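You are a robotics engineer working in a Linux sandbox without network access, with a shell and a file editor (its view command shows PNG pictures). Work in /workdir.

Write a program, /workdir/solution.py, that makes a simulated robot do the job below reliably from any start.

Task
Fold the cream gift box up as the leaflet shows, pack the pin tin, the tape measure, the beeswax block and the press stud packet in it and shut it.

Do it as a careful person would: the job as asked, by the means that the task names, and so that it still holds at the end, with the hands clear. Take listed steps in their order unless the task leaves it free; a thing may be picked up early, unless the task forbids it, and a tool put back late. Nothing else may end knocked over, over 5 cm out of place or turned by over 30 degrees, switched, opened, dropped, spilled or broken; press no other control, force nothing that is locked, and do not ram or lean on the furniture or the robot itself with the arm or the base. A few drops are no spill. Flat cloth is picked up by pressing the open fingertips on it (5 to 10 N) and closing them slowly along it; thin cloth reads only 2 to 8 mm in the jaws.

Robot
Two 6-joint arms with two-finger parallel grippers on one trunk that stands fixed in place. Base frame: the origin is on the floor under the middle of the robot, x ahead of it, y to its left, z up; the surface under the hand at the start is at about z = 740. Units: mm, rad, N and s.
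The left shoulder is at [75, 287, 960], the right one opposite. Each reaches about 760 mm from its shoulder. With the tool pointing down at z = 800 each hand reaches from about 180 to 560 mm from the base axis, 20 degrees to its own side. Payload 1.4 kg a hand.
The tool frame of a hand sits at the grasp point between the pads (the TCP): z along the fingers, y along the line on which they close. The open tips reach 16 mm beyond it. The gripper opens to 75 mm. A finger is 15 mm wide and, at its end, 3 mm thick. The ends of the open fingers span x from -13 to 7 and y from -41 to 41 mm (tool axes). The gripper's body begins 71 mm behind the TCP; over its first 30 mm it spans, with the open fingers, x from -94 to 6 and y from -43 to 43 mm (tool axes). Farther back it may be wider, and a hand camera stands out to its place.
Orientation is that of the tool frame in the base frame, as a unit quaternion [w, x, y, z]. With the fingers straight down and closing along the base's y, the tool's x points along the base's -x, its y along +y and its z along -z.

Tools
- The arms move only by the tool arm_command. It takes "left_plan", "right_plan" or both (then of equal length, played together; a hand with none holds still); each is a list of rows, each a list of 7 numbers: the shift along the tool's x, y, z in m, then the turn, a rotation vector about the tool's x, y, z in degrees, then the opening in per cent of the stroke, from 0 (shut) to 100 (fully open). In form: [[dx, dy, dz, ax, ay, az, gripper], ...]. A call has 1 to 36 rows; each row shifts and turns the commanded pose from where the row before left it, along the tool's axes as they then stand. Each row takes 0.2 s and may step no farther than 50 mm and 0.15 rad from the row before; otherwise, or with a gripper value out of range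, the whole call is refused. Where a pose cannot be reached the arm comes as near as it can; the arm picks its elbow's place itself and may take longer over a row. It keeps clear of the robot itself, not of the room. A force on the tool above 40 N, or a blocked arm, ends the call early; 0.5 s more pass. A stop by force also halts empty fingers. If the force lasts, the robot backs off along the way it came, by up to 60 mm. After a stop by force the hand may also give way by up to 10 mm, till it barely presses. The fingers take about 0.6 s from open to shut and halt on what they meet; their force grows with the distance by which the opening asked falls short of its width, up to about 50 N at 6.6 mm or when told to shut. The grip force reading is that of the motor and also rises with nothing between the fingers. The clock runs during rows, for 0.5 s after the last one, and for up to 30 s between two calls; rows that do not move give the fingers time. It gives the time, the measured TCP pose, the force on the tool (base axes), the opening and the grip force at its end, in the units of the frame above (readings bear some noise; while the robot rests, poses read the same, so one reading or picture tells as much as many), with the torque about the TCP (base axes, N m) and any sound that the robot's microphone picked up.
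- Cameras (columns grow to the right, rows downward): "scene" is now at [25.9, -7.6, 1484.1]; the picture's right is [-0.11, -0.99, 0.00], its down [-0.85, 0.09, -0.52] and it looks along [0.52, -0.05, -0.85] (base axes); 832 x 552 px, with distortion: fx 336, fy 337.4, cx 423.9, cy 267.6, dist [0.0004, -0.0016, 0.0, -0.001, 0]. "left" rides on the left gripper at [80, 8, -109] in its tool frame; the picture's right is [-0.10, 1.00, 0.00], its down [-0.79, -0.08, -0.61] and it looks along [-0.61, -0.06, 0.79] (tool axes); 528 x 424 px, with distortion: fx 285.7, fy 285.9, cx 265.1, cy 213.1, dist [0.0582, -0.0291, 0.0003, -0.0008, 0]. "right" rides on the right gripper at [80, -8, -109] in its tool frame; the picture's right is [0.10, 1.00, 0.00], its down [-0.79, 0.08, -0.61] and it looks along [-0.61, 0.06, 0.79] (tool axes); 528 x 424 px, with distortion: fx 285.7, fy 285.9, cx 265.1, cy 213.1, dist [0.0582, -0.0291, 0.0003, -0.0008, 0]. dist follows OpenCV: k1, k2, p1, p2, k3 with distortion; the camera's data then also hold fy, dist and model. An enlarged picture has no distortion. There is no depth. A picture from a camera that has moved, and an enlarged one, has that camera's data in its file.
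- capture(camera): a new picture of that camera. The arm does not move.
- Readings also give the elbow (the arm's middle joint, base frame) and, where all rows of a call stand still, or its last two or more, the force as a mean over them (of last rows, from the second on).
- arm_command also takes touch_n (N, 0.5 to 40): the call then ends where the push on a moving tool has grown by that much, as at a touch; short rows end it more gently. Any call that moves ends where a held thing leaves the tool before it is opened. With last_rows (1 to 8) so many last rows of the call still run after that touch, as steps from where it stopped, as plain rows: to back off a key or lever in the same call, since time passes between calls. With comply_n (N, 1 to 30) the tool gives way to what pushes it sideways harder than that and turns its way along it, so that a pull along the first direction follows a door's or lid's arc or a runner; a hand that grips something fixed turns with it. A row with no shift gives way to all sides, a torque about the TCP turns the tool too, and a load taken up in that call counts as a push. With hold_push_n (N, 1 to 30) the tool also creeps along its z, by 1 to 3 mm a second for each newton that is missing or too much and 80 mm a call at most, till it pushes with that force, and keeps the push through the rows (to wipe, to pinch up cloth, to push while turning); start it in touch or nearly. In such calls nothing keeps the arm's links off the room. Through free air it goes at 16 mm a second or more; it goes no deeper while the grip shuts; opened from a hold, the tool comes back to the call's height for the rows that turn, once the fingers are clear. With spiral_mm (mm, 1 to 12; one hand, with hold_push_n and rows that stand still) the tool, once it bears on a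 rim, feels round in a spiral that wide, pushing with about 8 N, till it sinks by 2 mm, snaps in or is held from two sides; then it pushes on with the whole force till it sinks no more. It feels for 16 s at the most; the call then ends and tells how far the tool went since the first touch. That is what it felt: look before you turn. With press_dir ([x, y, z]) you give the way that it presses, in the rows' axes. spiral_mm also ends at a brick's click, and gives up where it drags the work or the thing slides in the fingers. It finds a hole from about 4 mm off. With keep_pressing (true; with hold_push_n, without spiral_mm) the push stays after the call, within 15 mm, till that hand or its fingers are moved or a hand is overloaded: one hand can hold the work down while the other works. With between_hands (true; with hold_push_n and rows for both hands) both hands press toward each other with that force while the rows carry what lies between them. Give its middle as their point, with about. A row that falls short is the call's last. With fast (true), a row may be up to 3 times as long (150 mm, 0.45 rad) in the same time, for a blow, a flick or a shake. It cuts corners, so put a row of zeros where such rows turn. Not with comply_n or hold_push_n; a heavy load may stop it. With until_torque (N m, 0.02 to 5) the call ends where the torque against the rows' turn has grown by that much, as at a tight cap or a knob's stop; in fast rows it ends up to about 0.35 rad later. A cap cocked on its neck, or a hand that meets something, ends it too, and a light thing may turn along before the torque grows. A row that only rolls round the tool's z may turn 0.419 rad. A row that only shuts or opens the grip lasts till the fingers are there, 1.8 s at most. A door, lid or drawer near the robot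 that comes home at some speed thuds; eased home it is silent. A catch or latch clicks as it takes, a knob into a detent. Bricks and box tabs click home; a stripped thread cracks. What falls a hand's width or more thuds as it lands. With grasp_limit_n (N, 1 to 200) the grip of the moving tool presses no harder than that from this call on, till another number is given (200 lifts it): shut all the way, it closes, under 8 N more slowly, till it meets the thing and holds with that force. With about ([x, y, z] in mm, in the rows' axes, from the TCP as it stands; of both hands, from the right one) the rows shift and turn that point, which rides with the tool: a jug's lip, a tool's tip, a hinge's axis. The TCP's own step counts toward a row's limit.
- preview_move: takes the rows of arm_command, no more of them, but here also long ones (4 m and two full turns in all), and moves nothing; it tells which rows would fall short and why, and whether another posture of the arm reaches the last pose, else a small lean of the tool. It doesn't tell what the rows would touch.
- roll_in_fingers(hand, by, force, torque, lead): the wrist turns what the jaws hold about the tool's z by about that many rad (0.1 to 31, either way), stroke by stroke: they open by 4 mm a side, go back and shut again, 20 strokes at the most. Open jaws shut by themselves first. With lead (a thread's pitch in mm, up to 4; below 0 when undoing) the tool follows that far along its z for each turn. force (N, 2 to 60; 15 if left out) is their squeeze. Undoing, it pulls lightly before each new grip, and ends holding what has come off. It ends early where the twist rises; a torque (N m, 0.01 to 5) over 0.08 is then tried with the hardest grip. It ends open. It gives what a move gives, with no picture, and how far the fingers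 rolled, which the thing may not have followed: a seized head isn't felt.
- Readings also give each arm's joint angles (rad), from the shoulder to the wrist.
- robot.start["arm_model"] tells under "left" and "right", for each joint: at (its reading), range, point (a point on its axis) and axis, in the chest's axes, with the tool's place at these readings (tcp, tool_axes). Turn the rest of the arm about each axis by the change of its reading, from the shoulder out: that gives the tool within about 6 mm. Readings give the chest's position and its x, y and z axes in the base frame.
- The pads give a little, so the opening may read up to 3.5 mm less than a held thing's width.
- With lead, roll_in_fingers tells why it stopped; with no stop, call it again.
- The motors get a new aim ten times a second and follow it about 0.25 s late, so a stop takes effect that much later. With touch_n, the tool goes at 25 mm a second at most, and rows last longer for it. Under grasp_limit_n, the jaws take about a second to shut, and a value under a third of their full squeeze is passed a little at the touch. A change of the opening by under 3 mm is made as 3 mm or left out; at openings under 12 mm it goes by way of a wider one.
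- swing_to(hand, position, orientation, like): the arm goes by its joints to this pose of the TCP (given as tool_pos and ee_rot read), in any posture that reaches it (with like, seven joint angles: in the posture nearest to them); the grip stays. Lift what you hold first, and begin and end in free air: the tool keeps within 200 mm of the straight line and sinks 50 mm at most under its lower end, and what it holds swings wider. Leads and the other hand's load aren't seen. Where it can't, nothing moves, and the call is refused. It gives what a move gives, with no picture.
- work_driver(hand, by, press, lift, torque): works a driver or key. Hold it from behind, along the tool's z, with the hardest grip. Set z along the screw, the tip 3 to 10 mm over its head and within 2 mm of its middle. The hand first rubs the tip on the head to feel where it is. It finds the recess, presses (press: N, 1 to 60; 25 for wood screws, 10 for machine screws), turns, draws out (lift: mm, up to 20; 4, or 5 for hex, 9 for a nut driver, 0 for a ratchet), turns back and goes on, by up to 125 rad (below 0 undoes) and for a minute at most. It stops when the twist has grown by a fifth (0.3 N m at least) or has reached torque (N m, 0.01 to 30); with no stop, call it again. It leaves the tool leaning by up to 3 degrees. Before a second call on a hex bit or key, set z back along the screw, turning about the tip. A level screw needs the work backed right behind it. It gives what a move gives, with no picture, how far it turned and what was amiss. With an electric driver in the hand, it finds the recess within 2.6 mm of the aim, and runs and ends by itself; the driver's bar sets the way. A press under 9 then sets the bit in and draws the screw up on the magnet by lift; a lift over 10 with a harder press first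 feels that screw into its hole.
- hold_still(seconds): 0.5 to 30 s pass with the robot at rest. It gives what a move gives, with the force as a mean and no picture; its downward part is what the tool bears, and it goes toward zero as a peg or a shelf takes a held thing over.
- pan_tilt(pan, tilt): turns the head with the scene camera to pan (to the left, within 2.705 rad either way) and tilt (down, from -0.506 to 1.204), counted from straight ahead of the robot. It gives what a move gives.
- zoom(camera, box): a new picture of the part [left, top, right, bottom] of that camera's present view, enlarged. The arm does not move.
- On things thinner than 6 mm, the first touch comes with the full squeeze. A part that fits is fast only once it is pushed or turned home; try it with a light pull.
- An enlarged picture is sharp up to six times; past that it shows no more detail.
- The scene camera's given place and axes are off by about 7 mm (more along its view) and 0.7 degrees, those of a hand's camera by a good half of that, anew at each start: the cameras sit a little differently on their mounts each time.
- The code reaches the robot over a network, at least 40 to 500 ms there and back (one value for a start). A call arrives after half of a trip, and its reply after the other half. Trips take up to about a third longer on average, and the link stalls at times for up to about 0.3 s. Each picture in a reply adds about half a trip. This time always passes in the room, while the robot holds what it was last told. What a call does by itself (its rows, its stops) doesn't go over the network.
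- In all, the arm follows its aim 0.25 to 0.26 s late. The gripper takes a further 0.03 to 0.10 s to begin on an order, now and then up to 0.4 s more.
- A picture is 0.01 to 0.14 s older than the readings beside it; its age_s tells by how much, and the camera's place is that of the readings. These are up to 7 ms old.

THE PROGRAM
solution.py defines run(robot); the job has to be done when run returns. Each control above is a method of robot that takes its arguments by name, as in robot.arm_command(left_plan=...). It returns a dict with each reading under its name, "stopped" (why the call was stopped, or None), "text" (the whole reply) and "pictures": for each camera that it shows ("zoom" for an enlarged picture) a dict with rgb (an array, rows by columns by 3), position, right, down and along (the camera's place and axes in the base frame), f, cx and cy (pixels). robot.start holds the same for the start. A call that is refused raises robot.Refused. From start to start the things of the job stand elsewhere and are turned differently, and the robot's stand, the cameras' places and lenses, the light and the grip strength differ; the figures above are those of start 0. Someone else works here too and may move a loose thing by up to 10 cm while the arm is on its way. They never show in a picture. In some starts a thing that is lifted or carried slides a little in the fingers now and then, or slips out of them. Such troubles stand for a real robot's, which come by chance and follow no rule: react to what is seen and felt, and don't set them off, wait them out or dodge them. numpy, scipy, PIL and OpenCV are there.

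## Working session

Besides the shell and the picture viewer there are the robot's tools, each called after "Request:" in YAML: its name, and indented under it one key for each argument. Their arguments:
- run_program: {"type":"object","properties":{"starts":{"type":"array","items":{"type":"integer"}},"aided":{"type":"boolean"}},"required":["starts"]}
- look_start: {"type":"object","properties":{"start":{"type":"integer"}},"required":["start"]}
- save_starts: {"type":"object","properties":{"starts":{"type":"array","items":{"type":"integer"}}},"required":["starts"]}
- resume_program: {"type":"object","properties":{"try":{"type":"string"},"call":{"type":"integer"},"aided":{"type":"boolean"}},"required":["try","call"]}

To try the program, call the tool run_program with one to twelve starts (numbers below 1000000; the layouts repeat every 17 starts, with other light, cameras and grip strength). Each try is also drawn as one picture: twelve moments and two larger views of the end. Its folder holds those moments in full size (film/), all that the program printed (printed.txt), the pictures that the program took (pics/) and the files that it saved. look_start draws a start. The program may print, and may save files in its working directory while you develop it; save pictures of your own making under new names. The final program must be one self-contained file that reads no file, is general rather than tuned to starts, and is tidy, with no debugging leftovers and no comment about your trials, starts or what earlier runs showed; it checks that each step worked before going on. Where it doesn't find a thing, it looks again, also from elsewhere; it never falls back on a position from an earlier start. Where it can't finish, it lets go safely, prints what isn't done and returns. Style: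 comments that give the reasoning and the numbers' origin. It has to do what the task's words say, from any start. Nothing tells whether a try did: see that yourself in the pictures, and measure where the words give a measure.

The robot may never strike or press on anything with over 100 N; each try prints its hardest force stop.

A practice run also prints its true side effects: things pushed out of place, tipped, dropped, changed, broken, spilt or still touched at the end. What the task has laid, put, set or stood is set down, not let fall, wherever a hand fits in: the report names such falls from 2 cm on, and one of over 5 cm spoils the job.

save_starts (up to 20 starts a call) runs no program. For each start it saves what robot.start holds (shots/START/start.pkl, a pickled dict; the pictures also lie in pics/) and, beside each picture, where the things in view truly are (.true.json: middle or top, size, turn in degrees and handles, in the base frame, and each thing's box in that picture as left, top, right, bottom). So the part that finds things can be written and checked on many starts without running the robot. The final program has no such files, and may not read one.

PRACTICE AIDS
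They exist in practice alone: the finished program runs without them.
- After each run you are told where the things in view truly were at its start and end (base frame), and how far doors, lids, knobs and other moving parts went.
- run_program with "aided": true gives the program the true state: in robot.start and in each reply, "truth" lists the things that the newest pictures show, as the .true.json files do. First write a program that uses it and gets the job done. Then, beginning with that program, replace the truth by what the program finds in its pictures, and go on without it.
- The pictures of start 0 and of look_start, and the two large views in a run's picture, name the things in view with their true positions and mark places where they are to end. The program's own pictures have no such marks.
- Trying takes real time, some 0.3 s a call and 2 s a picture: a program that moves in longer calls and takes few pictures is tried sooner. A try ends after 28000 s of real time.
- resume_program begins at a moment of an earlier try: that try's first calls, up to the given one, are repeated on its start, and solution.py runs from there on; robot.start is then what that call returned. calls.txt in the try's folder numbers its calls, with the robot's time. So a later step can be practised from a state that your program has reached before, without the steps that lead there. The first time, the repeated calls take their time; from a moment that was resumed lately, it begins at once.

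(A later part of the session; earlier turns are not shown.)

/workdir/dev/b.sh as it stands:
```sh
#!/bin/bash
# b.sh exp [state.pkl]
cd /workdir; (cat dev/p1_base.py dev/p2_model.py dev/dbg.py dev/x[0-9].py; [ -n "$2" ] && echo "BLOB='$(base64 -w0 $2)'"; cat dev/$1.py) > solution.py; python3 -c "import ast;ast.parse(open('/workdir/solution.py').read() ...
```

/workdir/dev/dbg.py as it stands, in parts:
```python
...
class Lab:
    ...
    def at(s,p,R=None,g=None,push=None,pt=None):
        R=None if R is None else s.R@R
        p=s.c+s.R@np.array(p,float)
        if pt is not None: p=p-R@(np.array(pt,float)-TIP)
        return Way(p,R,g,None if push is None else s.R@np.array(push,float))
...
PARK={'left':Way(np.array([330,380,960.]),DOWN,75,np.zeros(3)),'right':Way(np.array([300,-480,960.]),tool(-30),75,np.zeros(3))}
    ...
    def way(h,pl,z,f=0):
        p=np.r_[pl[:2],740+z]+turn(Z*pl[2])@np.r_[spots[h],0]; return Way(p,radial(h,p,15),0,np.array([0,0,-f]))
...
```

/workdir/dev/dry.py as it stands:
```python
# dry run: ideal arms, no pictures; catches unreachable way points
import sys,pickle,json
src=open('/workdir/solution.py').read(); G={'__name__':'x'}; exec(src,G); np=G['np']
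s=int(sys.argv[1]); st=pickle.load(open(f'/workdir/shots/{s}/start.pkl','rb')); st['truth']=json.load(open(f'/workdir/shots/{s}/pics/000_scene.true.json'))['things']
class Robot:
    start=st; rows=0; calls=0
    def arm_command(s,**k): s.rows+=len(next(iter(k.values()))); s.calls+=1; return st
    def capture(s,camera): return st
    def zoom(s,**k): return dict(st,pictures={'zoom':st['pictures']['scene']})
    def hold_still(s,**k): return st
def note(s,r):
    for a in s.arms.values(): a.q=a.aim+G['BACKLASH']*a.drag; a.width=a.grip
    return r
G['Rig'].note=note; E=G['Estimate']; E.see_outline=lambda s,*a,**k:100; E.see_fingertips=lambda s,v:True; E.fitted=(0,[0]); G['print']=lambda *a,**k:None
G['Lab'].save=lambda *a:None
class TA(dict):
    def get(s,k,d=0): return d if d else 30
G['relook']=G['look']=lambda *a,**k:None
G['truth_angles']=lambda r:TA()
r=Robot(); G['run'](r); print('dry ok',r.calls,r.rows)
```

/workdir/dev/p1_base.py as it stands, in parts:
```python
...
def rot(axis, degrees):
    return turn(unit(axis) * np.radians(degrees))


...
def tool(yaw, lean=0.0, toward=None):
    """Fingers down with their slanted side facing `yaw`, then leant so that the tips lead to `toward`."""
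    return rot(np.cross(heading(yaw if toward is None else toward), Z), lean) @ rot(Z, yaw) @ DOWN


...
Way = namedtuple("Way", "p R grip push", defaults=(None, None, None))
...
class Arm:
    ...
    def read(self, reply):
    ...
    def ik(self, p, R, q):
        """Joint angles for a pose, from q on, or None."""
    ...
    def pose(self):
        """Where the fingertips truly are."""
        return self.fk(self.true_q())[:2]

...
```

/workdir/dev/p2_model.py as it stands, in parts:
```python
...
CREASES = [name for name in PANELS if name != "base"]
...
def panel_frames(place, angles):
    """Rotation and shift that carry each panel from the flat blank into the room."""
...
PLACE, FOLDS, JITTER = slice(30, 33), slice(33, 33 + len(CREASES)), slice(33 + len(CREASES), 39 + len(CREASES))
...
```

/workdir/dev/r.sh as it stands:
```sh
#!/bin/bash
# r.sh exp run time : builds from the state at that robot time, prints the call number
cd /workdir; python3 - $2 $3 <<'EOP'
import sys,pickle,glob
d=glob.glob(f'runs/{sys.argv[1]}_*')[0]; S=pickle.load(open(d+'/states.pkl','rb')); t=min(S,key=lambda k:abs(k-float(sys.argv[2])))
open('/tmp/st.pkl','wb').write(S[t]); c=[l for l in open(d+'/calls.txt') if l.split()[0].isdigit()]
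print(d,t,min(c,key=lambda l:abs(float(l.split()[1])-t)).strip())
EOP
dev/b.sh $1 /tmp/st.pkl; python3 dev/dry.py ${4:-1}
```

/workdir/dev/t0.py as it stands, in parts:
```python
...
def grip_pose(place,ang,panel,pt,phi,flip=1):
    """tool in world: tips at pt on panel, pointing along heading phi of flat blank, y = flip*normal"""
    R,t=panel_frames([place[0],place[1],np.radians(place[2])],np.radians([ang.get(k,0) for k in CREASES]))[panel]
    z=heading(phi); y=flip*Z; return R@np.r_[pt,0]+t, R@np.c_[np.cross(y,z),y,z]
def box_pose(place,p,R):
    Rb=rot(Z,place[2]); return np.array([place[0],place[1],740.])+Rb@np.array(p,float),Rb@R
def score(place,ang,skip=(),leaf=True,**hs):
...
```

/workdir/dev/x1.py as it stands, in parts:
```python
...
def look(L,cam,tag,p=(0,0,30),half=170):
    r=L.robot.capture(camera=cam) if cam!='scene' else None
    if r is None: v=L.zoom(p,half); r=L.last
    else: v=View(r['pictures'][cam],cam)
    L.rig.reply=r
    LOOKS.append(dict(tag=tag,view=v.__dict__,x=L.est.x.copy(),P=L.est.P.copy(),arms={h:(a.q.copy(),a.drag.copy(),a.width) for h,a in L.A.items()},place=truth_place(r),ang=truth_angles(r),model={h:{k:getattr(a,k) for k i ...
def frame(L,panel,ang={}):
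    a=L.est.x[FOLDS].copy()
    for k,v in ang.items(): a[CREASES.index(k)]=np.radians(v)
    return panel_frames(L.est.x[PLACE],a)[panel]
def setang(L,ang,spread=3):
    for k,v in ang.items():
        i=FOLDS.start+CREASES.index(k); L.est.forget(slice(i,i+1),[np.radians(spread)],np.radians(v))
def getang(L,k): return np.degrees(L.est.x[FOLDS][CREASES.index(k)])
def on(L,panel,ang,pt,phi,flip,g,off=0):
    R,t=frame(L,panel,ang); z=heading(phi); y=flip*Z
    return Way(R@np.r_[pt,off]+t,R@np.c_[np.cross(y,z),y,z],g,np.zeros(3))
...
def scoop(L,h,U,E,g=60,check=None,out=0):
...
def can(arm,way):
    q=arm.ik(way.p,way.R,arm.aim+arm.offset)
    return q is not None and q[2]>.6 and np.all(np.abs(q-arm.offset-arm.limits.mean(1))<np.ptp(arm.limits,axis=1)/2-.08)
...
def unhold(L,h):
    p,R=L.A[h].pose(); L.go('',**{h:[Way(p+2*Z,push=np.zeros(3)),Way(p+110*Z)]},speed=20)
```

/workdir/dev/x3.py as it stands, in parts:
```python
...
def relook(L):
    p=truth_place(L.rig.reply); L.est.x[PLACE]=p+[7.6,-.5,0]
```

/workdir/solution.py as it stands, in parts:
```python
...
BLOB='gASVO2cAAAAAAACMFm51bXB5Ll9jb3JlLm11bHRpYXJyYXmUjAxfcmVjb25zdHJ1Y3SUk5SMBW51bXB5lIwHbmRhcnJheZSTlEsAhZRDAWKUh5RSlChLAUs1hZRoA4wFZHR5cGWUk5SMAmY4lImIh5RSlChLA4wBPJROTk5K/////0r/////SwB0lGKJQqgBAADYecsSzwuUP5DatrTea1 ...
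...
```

```bash
cd /workdir; cat > /tmp/a.py <<'EOF'
exec(open('/workdir/dev/t0.py').read())
done={'near':90,'far':90,'front':90,'rim':90,'inner':90,**{k:90 for k in CREASES if 'ear' in k.split()}}
place=(350,-105,0)
for hv,hR in (((0,0),tool(-20,33,-65)),((0,40),tool(-20,33,-65)),((0,40),tool(0,40,-90))):
  hold=box_pose(place,(*hv,3),hR); print(hv)
  for A_ in ((50,3),(38,0)):
    for flip,g,u in ((1,0,0),(1,25,-30),(1,45,-40),(1,-20,0)):
      o=f'  {A_} flip{flip} g{g}: '
      for w in (0,30,60,80,95,105,115,125):
        ang={'back':A_[0],'lid':A_[1],'flap':w,'near wing':90,'far wing':90,**done}
        p,R=grip_pose(place,ang,'flap',(u,-310),90-g,flip)
        o+=score(place,ang,skip=('left',),left=(*hold,0),right=(p,R,2))
      print(o)
print('pinch phase')
hold=box_pose(place,(0,0,3),tool(-20,33,-65))
for A_ in ((50,3),(60,5)):
  for wing,s in (('near wing',-1),('far wing',1)):
    for g in (-15,0,15,30):
      o=f'  {A_} {wing} g{g}: '
      for du,dn,w,gap in ((35,50,55,62),(0,40,90,62),(-25,28,130,28),(-38,10,160,16)):
        ang={'back':A_[0],'lid':A_[1],wing:w,**done}
        p,R=grip_pose(place,ang,'lid',(s*(92.4+du),-250),90-g,1); p=p+R[:,1]*(dn-gap/2)
        fr=panel_frames([place[0],place[1],np.radians(place[2])],np.radians([ang.get(k,0) for k in CREASES]))
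        o+=score(place,ang,skip=('left',),left=(*hold,0),right=(p,R,gap))
      print(o)
EOF
python3 /tmp/a.py
```

```text
(0, 0)
  (50, 3) flip1 g0:    2b   2b   2b   2b   j4   j4   j4   j4
  (50, 3) flip1 g25:    2b   2b   2b   2b   2b  -7h -22h   j4
  (50, 3) flip1 g45:    2b   2b   2b   2b   2b   2b   2b   j5
  (50, 3) flip1 g-20:    j4   j4   j4   j4   j4   j4   j4   j4
  (38, 0) flip1 g0:    j4   2b   2b   2b   2b   2b   2b   j4
  (38, 0) flip1 g25:    2b   2b   2b   2b   2b   2b   2b   2b
  (38, 0) flip1 g45:    2b   2b   2b   2b   2b   2b   2b   2b
  (38, 0) flip1 g-20:    j4   j4   2b   2b   j4   j4   j4   j4
(0, 40)
  (50, 3) flip1 g0:   18b  18b  18b  18b   j4   j4   j4   j4
  (50, 3) flip1 g25:   18b  18b  18b  18b  18b  18b   9h   j4
  (50, 3) flip1 g45:   18b  18b  18b  18b  18b  18b  14b   j5
  (50, 3) flip1 g-20:    j4   j4   j4   j4   j4   j4   j4   j4
  (38, 0) flip1 g0:    j4  18b  18b  18b  18b  18b  18b   j4
  (38, 0) flip1 g25:   18b  18b  18b  18b  18b  18b  18b  18b
  (38, 0) flip1 g45:   18b  18b  18b  18b  18b  18b  14b   5b
  (38, 0) flip1 g-20:    j4   j4  18b  18b   j4   j4   j4   j4
(0, 40)
  (50, 3) flip1 g0:   20b  20b  20b  20b   j4   j4   j4   j4
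  (50, 3) flip1 g25:   20b  20b  20b  20b  20b  20b  20b   j4
  (50, 3) flip1 g45:   20b  20b  20b  20b  20b  20b  14b   j5
  (50, 3) flip1 g-20:    j4   j4   j4   j4   j4   j4   j4   j4
  (38, 0) flip1 g0:    j4  20b  20b  20b  20b  20b  20b   j4
  (38, 0) flip1 g25:   20b  20b  20b  20b  20b  20b  20b  20b
  (38, 0) flip1 g45:   20b  20b  20b  20b  20b  20b  14b   5b
  (38, 0) flip1 g-20:    j4   j4  20b  20b   j4   j4   j4   j4
pinch phase
  (50, 3) near wing g-15:   -1b  -6b  -1b  -2b
  (50, 3) near wing g0:    2b   2b   2b   2b
  (50, 3) near wing g15:    2b   2b   2b   2b
  (50, 3) near wing g30:    2b   2b   2b   2b
  (50, 3) far wing g-15:     X   j4   j4   j4
  (50, 3) far wing g0:    2b   2b   2b   2b
  (50, 3) far wing g15:    2b   0b   1b   2b
  (50, 3) far wing g30:    0b  -8b  -3b -10b
  (60, 5) near wing g-15:   -1b  -6b  -1b  -2b
  (60, 5) near wing g0:    2b   2b   2b   2b
  (60, 5) near wing g15:    2b   2b   2b   2b
  (60, 5) near wing g30:    2b   2b   2b   2b
  (60, 5) far wing g-15:     X   j4   j4   j4
  (60, 5) far wing g0:    2b   2b   2b   2b
  (60, 5) far wing g15:    2b   0b   1b   2b
  (60, 5) far wing g30:    0b  -8b  -3b -10b
```

```bash
cd /workdir; cat > dev/x5.py <<'EOF'
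def T(L): return '%.1f'%L.rig.reply.get('t',0)
def angs(L,*ks): return ' '.join('%.0f'%TA(L,k) for k in ks)
def shift_tray(L,goal):
    h='left'; R=tool(0,0,-90)
    L.go('',left=[L.at([0,77.2,100],R,36,[0,0,0])]); L.go('',True,left=[L.at([0,77.2,25],R)],speed=15)
    L.go('',left=[Way(None,grip=0)],rest=5,squeeze=20)
    L.est.x[PLACE]=[goal[0],goal[1],np.radians(goal[2])]
    L.go('shift',True,left=[L.at([0,77.2,26],R)],speed=8,rest=2)
    L.go('',left=[Way(None,grip=36)],rest=3,squeeze=200); L.go('out',left=[L.at([0,77.2,100],R)],speed=20)
def raise_lid(L,wait=5):
    h='right'; arm=L.A[h]
    scoop(L,h,0,-333.5,check='back')
    def P(a,l,f):
        R,t=frame(L,'flap',{'back':a,'lid':l,'flap':l/6}); w=L.at([0,0,0],tool(0,50,90),60,pt=(0,-30,16))
        return w._replace(p=w.p-L.c+R@[0,-305,-1]+t,push=f*R[:,2])
    for A in ((6,12,20,30,40),(50,60,70,80),(90,)):
        L.go('',right=[P(a,min(a*.7,11 if a<90 else 15),.8) for a in A],speed=12); print(T(L),'raise',angs(L,'back','lid','flap'),L.R.T@(arm.pose()[0]-arm.way.p))
    L.rig.note(L.robot.hold_still(seconds=wait))
    L.go('',right=[P(a,l,0) for a,l in ((80,9),(70,7),(60,5),(50,3),(42,0))],speed=15)
    p,R=arm.pose(); L.go('raised',right=[Way(p-70*R[:,2])],speed=15)
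def grip_bend(L,h,panel,pt,phi,most,wait=3):
    arm=L.A[h]; a0=getang(L,panel)
    w=lambda a,g=None:on(L,panel,{panel:a},pt,phi,1,g)
    w0=w(a0,50); L.go('',**{h:[w0._replace(p=w0.p-75*w0.R[:,2])]},speed=20); L.go('',True,**{h:[w0]},speed=12)
    L.go('',**{h:[Way(None,grip=0)]},rest=4); print(T(L),'gripped',arm.width,angs(L,'back','lid',panel))
    top=a0; q=arm.aim+arm.offset
    while top<most:
        q=arm.ik(*w(top+5)[:2],q)
        if q is None or np.any(np.abs(q-arm.offset-arm.limits.mean(1))>np.ptp(arm.limits,axis=1)/2-.04): break
        top+=5
    L.go('',**{h:[w(a) for a in np.linspace(a0,top,12)[1:]]},speed=8,spin=.1); L.rig.note(L.robot.hold_still(seconds=wait)); print(T(L),'top',top,angs(L,'back','lid',panel),L.R.T@(arm.pose()[0]-arm.way.p))
    rest=.55*(top-10)+3
    L.go('',**{h:[w(a) for a in np.linspace(top,rest,6)[1:]]},speed=8,spin=.1); L.go('',**{h:[Way(None,grip=30)]},rest=2)
    p,R=arm.pose(); L.go('',**{h:[Way(p-80*R[:,2])]},speed=15); setang(L,{panel:rest}); print(T(L),'rest',angs(L,'back','lid',panel))
def pinch_wing(L,h,wing,tilt,peak,wait=5):
    s=1 if 'far' in wing else -1; arm=L.A[h]; r=38; o=''
    cs=lambda a:np.array([np.cos(np.radians(a)),np.sin(np.radians(a))])
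    def P(d,g,f=0,up=0):
        w=on(L,'lid',{},(s*(92.4+d[0]),-252-up),90-tilt,1,g,d[1]); Rl=frame(L,'lid')[0]
        return w._replace(p=w.p-w.R@[7 if s>0 else -8,g/2,0],push=-s*f*Rl[:,0])
    def go(*w,**k):
        nonlocal o
        L.go('',k.pop('settle',False),**{h:list(w)},**k); o+=angs(L,'back','lid',wing)+' e%.0f,%.0f,%.0f | '%tuple(L.R.T@(arm.pose()[0]-arm.way.p))
    L.go('',**{h:[P((50,32),62,0,60)]},speed=20); go(P((50,32),62),speed=12,settle=True)
    a0=getang(L,wing); arc=lambda a,f=1:P(r*cs(a)+[0,1],62 if a<105 else r*cs(a)[1]+1.5,f*3.7*np.clip((a-a0)/45,0,1)*(1 if a<120 else .5))
    for A in ((60,75,90,104),(110,),(122,135)): go(*[arc(a) for a in A],speed=6,rest=2)
    g=3.2+r*np.tan(np.radians(180-peak))
    go(*[P((-r,gg-1),gg) for gg in np.linspace(arm.way.grip,g,4)[1:]],speed=5,rest=3); o+='w%.1f '%arm.width
    L.rig.note(L.robot.hold_still(seconds=wait))
    go(*[arc(a,0) for a in (135,122,110)],speed=8)
    L.go('',**{h:[arc(95,0),arc(70,0),P((35,32),62),P((35,32),62,0,90)]},speed=10); setang(L,{wing:.55*(peak-7.5)+4})
    print(T(L),o,'rest',angs(L,'back','lid',wing))
def sync(L,*ks): setang(L,{k:TA(L,k) for k in ks if TA(L,k)!=-9})
EOF
cat > dev/e23.py <<'EOF'
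def work(robot):
    L=Lab(robot,BLOB); at=L.at
    setang(L,{'front':90,'rim':90,'inner':90,'near':90,'far':90})
    unhold(L,'right'); L.go('',right=[PARK['right']])
    shift_tray(L,(357.6,-105,0))
    hold(L,'left',(0,10),14,tool(-90,33)); relook(L)
    raise_lid(L); setang(L,{'back':50,'lid':3}); sync(L,'back','lid','flap'); look(L,'scene','raised',(0,-100,60),220)
    grip_bend(L,'right','near wing',(-124,-250),90-20,120); sync(L,'back','lid')
    pinch_wing(L,'right','near wing',30,160); sync(L,'back','lid')
    grip_bend(L,'right','far wing',(124,-250),90+8,120); sync(L,'back','lid')
    pinch_wing(L,'right','far wing',3,160); sync(L,'back','lid'); look(L,'scene','wings',(0,-100,60),220)
    grip_bend(L,'right','flap',(-30,-310),90-35,105)
    L.go('',right=[PARK['right']]); look(L,'scene','flap',(0,-100,60),220)
EOF
sed -i "s/G\['relook'\]=G\['look'\]=/G['sync']=G['relook']=G['look']=/" dev/dry.py; dev/r.sh e23 048 821.3
```

```text
runs/048_start1 821.3 362 821.3 s arm_commandTraceback (most recent call last):
  File "/workdir/dev/dry.py", line 20, in <module>
    r=Robot(); G['run'](r); print('dry ok',r.calls,r.rows)
               ~~~~~~~~^^^
  File "<string>", line 589, in run
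  File "<string>", line 919, in work
  File "<string>", line 875, in raise_lid
  File "<string>", line 554, in go
  File "<string>", line 190, in move
  File "<string>", line 154, in commands
x.Trouble: the right arm would pass a joint's end at [ 358. -363.  870.]
```

```bash
cd /workdir; cat > /tmp/a.py <<'EOF'
exec(open('/workdir/dev/t0.py').read())
done={'near':90,'far':90,'front':90,'rim':90,'inner':90,**{k:90 for k in CREASES if 'ear' in k.split()}}
place=(357,-105,0); hold=box_pose(place,(0,10,3),tool(-90,33))
for lean,out in ((50,0),(50,15),(50,30),(40,20),(60,25),(30,20)):
    o=f'{lean} {out}: '
    for a in (6,20,40,60,80,90):
        ang={'back':a,'lid':min(.7*a,14),**done}; R,t=panel_frames([*place[:2],0],np.radians([ang.get(k,0) for k in CREASES]))['flap']
        Rt=tool(0,lean,90)@rot(Y,-out); p=R@[0,-305,-1]+t+Rt[:,1]*30
        o+=score(place,ang,skip=('left',),left=(*hold,0),right=(p,Rt,60)); q=A['right'].ik(p,Rt,np.array([0,.7,1.8,.6,1.57,0])); o+='(%d)'%(q[3]*57.3 if q is not None else -1)
    print(o)
EOF
python3 /tmp/a.py
```

```text
50 0:   22b(77)   j4(84)   j4(86)  22b(82)  22b(69)  22b(59)
50 15:   22b(59)  22b(66)  22b(67)  22b(60)  22b(44)  22b(35)
50 30:   22b(36)  22b(44)  22b(44)  22b(35)  22b(21)  22b(14)
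40 20:   22b(40)  22b(50)  22b(54)  22b(50)  22b(41)  22b(35)
60 25:   22b(59)  22b(64)  22b(60)  22b(44)  22b(21)  22b(10)
30 20:   22b(30)  22b(43)  22b(50)  22b(50)  22b(45)  18h(41)
```

```bash
cd /workdir; sed -i 's/w=L.at(\[0,0,0\],tool(0,50,90),60,pt=(0,-30,16))/w=L.at([0,0,0],tool(0,50,90)@rot(Y,-min(a,20)),60,pt=(0,-30,16))/' dev/x5.py; dev/r.sh e23 048 821.3 2>&1 | tail -5
```

```text
  File "<string>", line 882, in grip_bend
  File "<string>", line 554, in go
  File "<string>", line 190, in move
  File "<string>", line 154, in commands
x.Trouble: the right arm would pass a joint's end at [ 415. -336.  938.]
```

```bash
cd /workdir; python3 - <<'EOF'
s=open('dev/x5.py').read()
s=s.replace("def shift_tray","""def easy(arm,w):
    for t in (0,10,-10,20,-20,30,-30):
        v=w._replace(R=w.R@rot(Y,t))
        if can(arm,v): return v
    return w
def shift_tray""")
s=s.replace("[w0._replace(p=w0.p-75*w0.R[:,2])]","[easy(arm,w0._replace(p=w0.p-(45 if 'flap' in panel else 90)*w0.R[:,2]))]")
s=s.replace("[Way(p-80*R[:,2])]","[easy(arm,Way(p-(45 if 'flap' in panel else 90)*R[:,2],R))]")
s=s.replace("[P((50,32),62,0,60)]","[easy(arm,P((40,32),62,0,90))]").replace("go(P((50,32),62)","go(easy(arm,P((42,34),62))").replace("P((35,32),62,0,90)","easy(arm,P((35,32),62,0,90))")
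open('dev/x5.py','w').write(s)
EOF
dev/r.sh e23 048 821.3 2>&1 | tail -7
```

```text
  File "<string>", line 589, in run
  File "<string>", line 927, in work
  File "<string>", line 887, in grip_bend
  File "<string>", line 554, in go
  File "<string>", line 190, in move
  File "<string>", line 154, in commands
x.Trouble: the right arm would pass a joint's end at [ 485. -303.  893.]
```

```bash
cd /workdir; cat > /tmp/a.py <<'EOF'
exec(open('/workdir/dev/t0.py').read())
a=A['right']
def ok(p,R,q=None,m=.1):
    az=np.arctan2(p[1]+300,p[0]-60)
    q=a.ik(p,R,np.array([az*np.sign(a.axes[0][2]),.7,1.8,.6,1.57,0]) if q is None else q)
    return q if q is not None and q[2]>.5 and np.all(np.abs(q-a.limits.mean(1))<np.ptp(a.limits,axis=1)/2-m) else None
def peak(place,wing,s,g,A_):
    q=None; top=-1
    for w in range(0,135,10):
        q=ok(*grip_pose(place,{'back':A_[0],'lid':A_[1],wing:w},wing,(s*124,-250),90+s*g,1),q)
        if q is None: break
        top=w
    return top
for A_ in ((50,3),(50,20)):
  print(A_)
  for x in (345,365,390):
    for y in (-110,-50,10):
      o=f'{x} {y}: '
      for psi in (10,0,-10,-20,-30):
        pl=(x,y,psi); o+='%4d/%-4d'%(max(peak(pl,'near wing',-1,g,A_) for g in (15,25,35)),max(peak(pl,'far wing',1,g,A_) for g in (-10,0,10,20)))
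      print(o)
EOF
python3 /tmp/a.py
```

```text
(50, 3)
345 -110:  130/60   130/100  130/110  110/130   -1/130 
345 -50:  130/90   120/110  100/130   60/130   10/130 
345 10:  120/100  100/120   70/130   30/130    0/130 
365 -110:  130/30   130/90   120/110  100/130   70/130 
365 -50:  130/90   120/110  100/130   70/130   30/130 
365 10:  120/100  100/120   70/130   40/130   10/130 
390 -110:  130/-1   130/90   120/110  100/130   70/130 
390 -50:  130/60   120/100  100/120   70/130   40/130 
390 10:  120/100  100/120   80/130   50/130   20/130 
(50, 20)
345 -110:  120/100  110/110   90/130   60/130   30/130 
345 -50:  110/110   90/120   70/130   40/130   10/130 
345 10:   90/120   70/130   50/130   30/130   10/130 
365 -110:  120/100  110/110   90/120   70/130   40/130 
365 -50:  110/110   90/120   70/130   50/130   20/130 
365 10:   90/120   80/130   50/130   30/130   10/130 
390 -110:  120/90   110/110   90/120   70/130   40/130 
390 -50:  110/110   90/120   70/130   50/130   30/130 
390 10:  100/-1    80/120   60/130   40/130   20/130 
```

```bash
cd /workdir; sed -i 's/shift_tray(L,(357.6,-105,0))/shift_tray(L,(372,-110,-12))/' dev/e23.py; dev/r.sh e23 048 821.3 2>&1 | tail -7
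```

```text
runs/048_start1 821.3 362 821.3 s arm_command
dry ok 70 615
```

Request:
resume_program:
  try: "048_start1"
  call: 362
  aided: true

```text
start 1: the program crashed; ended at 1071 s after 120 calls; force stops 0; side effects: kit box is still touched; picture: runs/049_start1/film.png
truly, at the start (base frame, mm): cream gift box middle [390.0, -72.0, 741.0], turned -171.0 degrees; pin tin middle [363.0, 257.0, 749.0], turned -130.0 degrees; cream gift box inside top [390.0, -73.0, 742.0], turned -171.0 degrees; tape measure middle [277.0, 201.0, 750.0], turned 71.0 degrees; beeswax block middle [636.0, 234.0, 749.0], turned 78.0 degrees; press stud packet middle [453.0, 190.0, 749.0], turned 133.0 degrees; cream gift box right front ear middle [251.0, 14.0, 741.0], turned to -0.0 degrees (shut 90.0, open 0.0); cream gift box right side middle [268.0, -91.0, 741.0], turned to 0.0 degrees (shut 90.0, open 0.0); cream gift box front wall middle [373.0, 34.0, 741.0], turned to -0.0 degrees (shut 90.0, open 0.0); cream gift box inner wall middle [364.0, 93.0, 741.0], turned to -0.0 degrees (shut 90.0, open 0.0); cream gift box wall top middle [368.0, 64.0, 741.0], turned to -0.0 degrees (shut 90.0, open 0.0); cream gift box right back ear middle [285.0, -196.0, 741.0], turned to 0.0 degrees (shut 90.0, open 0.0); cream gift box back wall middle [407.0, -177.0, 741.0], turned to -0.0 degrees (shut 90.0, open 0.0); cream gift box left front ear middle [495.0, 53.0, 741.0], turned to -0.0 degrees (shut 90.0, open 0.0); cream gift box left side middle [512.0, -52.0, 741.0], turned to 0.0 degrees (shut 90.0, open 0.0); cream gift box right lid wing middle [311.0, -301.0, 741.0], turned to 0.0 degrees (shut 90.0, open 0.0)
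truly, at the end (base frame, mm): cream gift box middle [364.0, -110.0, 741.0], turned 168.0 degrees; cream gift box inside top [364.0, -111.0, 742.0], turned 168.0 degrees; tape measure middle [277.0, 201.0, 750.0], turned 71.0 degrees; beeswax block middle [636.0, 234.0, 749.0], turned 78.0 degrees; cream gift box lid flap middle [299.0, -413.0, 741.0], turned to 0.0 degrees (shut 90.0, open 0.0); cream gift box inner wall middle [380.0, -37.0, 769.0], turned to 91.3 degrees (shut 90.0, open 0.0); cream gift box front wall middle [381.0, -32.0, 769.0], turned to 89.5 degrees (shut 90.0, open 0.0); cream gift box wall top middle [380.0, -34.0, 796.0], turned to 88.0 degrees (shut 90.0, open 0.0); cream gift box left side middle [458.0, -130.0, 769.0], turned to 90.0 degrees (shut 90.0, open 0.0); cream gift box right side middle [270.0, -90.0, 769.0], turned to 90.4 degrees (shut 90.0, open 0.0); cream gift box left back ear middle [413.0, -201.0, 768.0], turned to 87.1 degrees (shut 90.0, open 0.0); cream gift box right back ear middle [282.0, -174.0, 768.0], turned to 84.4 degrees (shut 90.0, open 0.0); cream gift box lid middle [320.0, -316.0, 741.0], turned to -0.0 degrees (shut 90.0, open 0.0); cream gift box back wall middle [342.0, -215.0, 741.0], turned to 0.0 degrees (shut 90.0, open 0.0); cream gift box right lid wing middle [207.0, -295.0, 741.0], turned to 0.0 degrees (shut 90.0, open 0.0); cream gift box left lid wing middle [430.0, -344.0, 741.0], turned to 0.1 degrees (shut 90.0, open 0.0)
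truly, parts that move: cream gift box right front ear turns from 90 (shut) to 0 (open) degrees: -0 at the start, -0 to -0 on the way, -0 at the end; cream gift box right side turns from 90 (shut) to 0 (open) degrees: 0 at the start, 0 to 90.4 on the way, 90.4 at the end; cream gift box front wall turns from 90 (shut) to 0 (open) degrees: -0 at the start, -0 to 89.8 on the way, 89.5 at the end; cream gift box inner wall turns from 90 (shut) to 0 (open) degrees: -0 at the start, -0 to 106.1 on the way, 91.3 at the end; cream gift box wall top turns from 90 (shut) to 0 (open) degrees: -0 at the start, -0 to 88.5 on the way, 88 at the end; cream gift box right back ear turns from 90 (shut) to 0 (open) degrees: 0 at the start, 0 to 84.6 on the way, 84.4 at the end; cream gift box back wall turns from 90 (shut) to 0 (open) degrees: -0 at the start, -0.7 to 0.1 on the way, 0 at the end; cream gift box left front ear turns from 90 (shut) to 0 (open) degrees: -0 at the start, -0 to 89.6 on the way, 89.6 at the end
shift l:[ 0.6 77.4 25.5] e[ 0.6  0.2 -0.5] F[-8  5  1] w6  [(363.0, -109.0, 743.0, -12.0, 0)]{'inner': 91, 'front': 89, 'rim': 88, 'far front ear': 89, 'far': 90, 'near': 90, 'far back ear': 87, 'near back ear': 84, 'back': -0.7}
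out l:[-1.6 78.7 90.2] e[-1.6  1.5 -9.8] F[ 3 -1 -3] w36  [(363.0, -110.0, 741.0, -13.0, 0)]{'rim': 88, 'inner': 91, 'front': 89, 'far front ear': 89, 'near': 90, 'far': 90, 'far back ear': 87, 'near back ear': 84, 'back': -0.4}
hold l:[-3.5 12.1  1.6] e[-3.5  2.1 -1.4] F[-2  2 17] w0  [(363.0, -110.0, 741.0, -13.0, 0)]{'inner': 91, 'front': 89, 'rim': 88, 'far front ear': 89, 'far': 90, 'near': 90, 'far back ear': 87, 'near back ear': 84}
z0 -0.6 (-7.9 -0.6|-9.0) (-0.9 -0.3|-9.0) (-0.7 2.7|-9.0) (-9.8 6.8|-9.0) 
 (-7.3 0.0|-9.0) (-0.9 0.5|-9.0) (-0.7 3.7|-9.0) (0.3 6.0|-9.0) (14.5 8.1|-9.0) (12.6 9.6|-9.0) (20.6 10.0|-9.0) (30.7 13.0|-9.0)
z0 -0.5 (-9.6 -0.2|-9.0) (-0.8 0.2|-9.0) (-0.5 3.4|-9.0) (-12.1 7.5|-9.0) 
 (-7.5 0.2|-9.0) (-0.8 1.0|-9.0) (-0.5 4.2|-9.0) (0.2 5.7|-9.0) (13.1 8.5|-9.0) (11.9 9.3|-9.0) (20.1 10.8|-9.0) (30.4 12.5|-9.0)
z0 -0.5 (-7.9 -0.1|-9.0) (-1.0 -0.3|-9.0) (-0.7 2.9|-9.0) (-11.0 6.1|-9.0) 
 (-7.7 0.1|-9.0) (-0.7 0.7|-9.0) (-0.6 2.5|-9.0) (-0.0 4.1|-9.0) (14.0 7.0|-9.0) (13.0 9.4|-9.0) (20.4 11.4|-9.0) (31.7 12.7|-9.0)
z0 -0.5 (-7.9 -0.2|-9.0) (-1.2 1.1|-9.0) (-0.7 3.6|-9.0) (-11.0 4.6|-9.0) 
 (-7.9 0.3|-9.0) (-0.9 1.2|-9.0) (-0.5 4.9|-9.0) (0.5 4.1|-9.0) (9.9 5.4|-9.0) (14.0 8.5|-9.0) (21.4 10.2|-9.0) (31.5 12.2|-9.0)
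z0 -0.7 (-7.1 -0.1|-9.0) (-0.8 0.0|-9.0) (-0.3 2.4|-9.0) (-10.8 4.4|-9.0) 
 (-7.9 -0.0|-9.0) (-0.7 1.2|-9.0) (-0.4 3.5|-9.0) (0.2 5.7|-9.0) (0.2 5.4|-9.0) (11.6 9.0|-9.0) (19.6 11.2|-9.0) (31.3 12.6|-9.0)
Traceback (most recent call last):
  File "solution.py", line 589, in run
    try: work(robot)
         ~~~~^^^^^^^
  File "solution.py", line 924, in work
    raise_lid(L); setang(L,{'back':50,'lid':3}); sync(L,'back','lid','flap'); look(L,'scene','raised',(0,-100,60),220)
    ~~~~~~~~~^^^
  File "solution.py", line 875, in raise_lid
    scoop(L,h,0,-333.5,check='back')
    ~~~~~^^^^^^^^^^^^^^^^^^^^^^^^^^^
  File "solution.py", line 687, in scoop
    raise Trouble('scoop')
<run_path>.Trouble: scoop
```

```bash
cd /workdir; ls dev; wc -l dev/*.py; cat dev/r.sh dev/b.sh
```

```text
a3.py
a4.py
a5.py
a6.py
a7.py
a8.py
b.sh
coll.py
dbg.py
dry.py
e1.py
e10.py
e11.py
e12.py
e13.py
e14.py
e15.py
e16.py
e17.py
e18.py
e19.py
e2.py
e20.py
e21.py
e22.py
e23.py
e3.py
e4.py
e5.py
e6.py
e7.py
e8.py
e9.py
geo.py
lib0.py
mont.py
p1_base.py
p2_model.py
r.sh
t0.py
topview.py
vis0.py
x1.py
x2.py
x3.py
x4.py
x5.py
    22 dev/a3.py
    11 dev/a4.py
    30 dev/a5.py
    36 dev/a6.py
    22 dev/a7.py
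    13 dev/a8.py
    42 dev/coll.py
   110 dev/dbg.py
    20 dev/dry.py
    27 dev/e1.py
     6 dev/e10.py
    38 dev/e11.py
     8 dev/e12.py
    19 dev/e13.py
    10 dev/e14.py
    11 dev/e15.py
    23 dev/e16.py
    11 dev/e17.py
     4 dev/e18.py
    16 dev/e19.py
    20 dev/e2.py
    13 dev/e20.py
    14 dev/e21.py
    13 dev/e22.py
    13 dev/e23.py
    22 dev/e3.py
    20 dev/e4.py
    25 dev/e5.py
    39 dev/e6.py
    40 dev/e7.py
    18 dev/e8.py
    19 dev/e9.py
    14 dev/geo.py
    98 dev/lib0.py
    13 dev/mont.py
   242 dev/p1_base.py
   274 dev/p2_model.py
    43 dev/t0.py
    26 dev/topview.py
    43 dev/vis0.py
    83 dev/x1.py
    47 dev/x2.py
    61 dev/x3.py
    41 dev/x4.py
    58 dev/x5.py
  1778 total
#!/bin/bash
# r.sh exp run time : builds from the state at that robot time, prints the call number
cd /workdir; python3 - $2 $3 <<'EOP'
import sys,pickle,glob
d=glob.glob(f'runs/{sys.argv[1]}_*')[0]; S=pickle.load(open(d+'/states.pkl','rb')); t=min(S,key=lambda k:abs(k-float(sys.argv[2])))
open('/tmp/st.pkl','wb').write(S[t]); c=[l for l in open(d+'/calls.txt') if l.split()[0].isdigit()]
print(d,t,min(c,key=lambda l:abs(float(l.split()[1])-t)).strip())
EOP
dev/b.sh $1 /tmp/st.pkl; python3 dev/dry.py ${4:-1}
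#!/bin/bash
# b.sh exp [state.pkl]
cd /workdir; (cat dev/p1_base.py dev/p2_model.py dev/dbg.py dev/x[0-9].py; [ -n "$2" ] && echo "BLOB='$(base64 -w0 $2)'"; cat dev/$1.py) > solution.py; python3 -c "import ast;ast.parse(open('/workdir/solution.py').read())"
```

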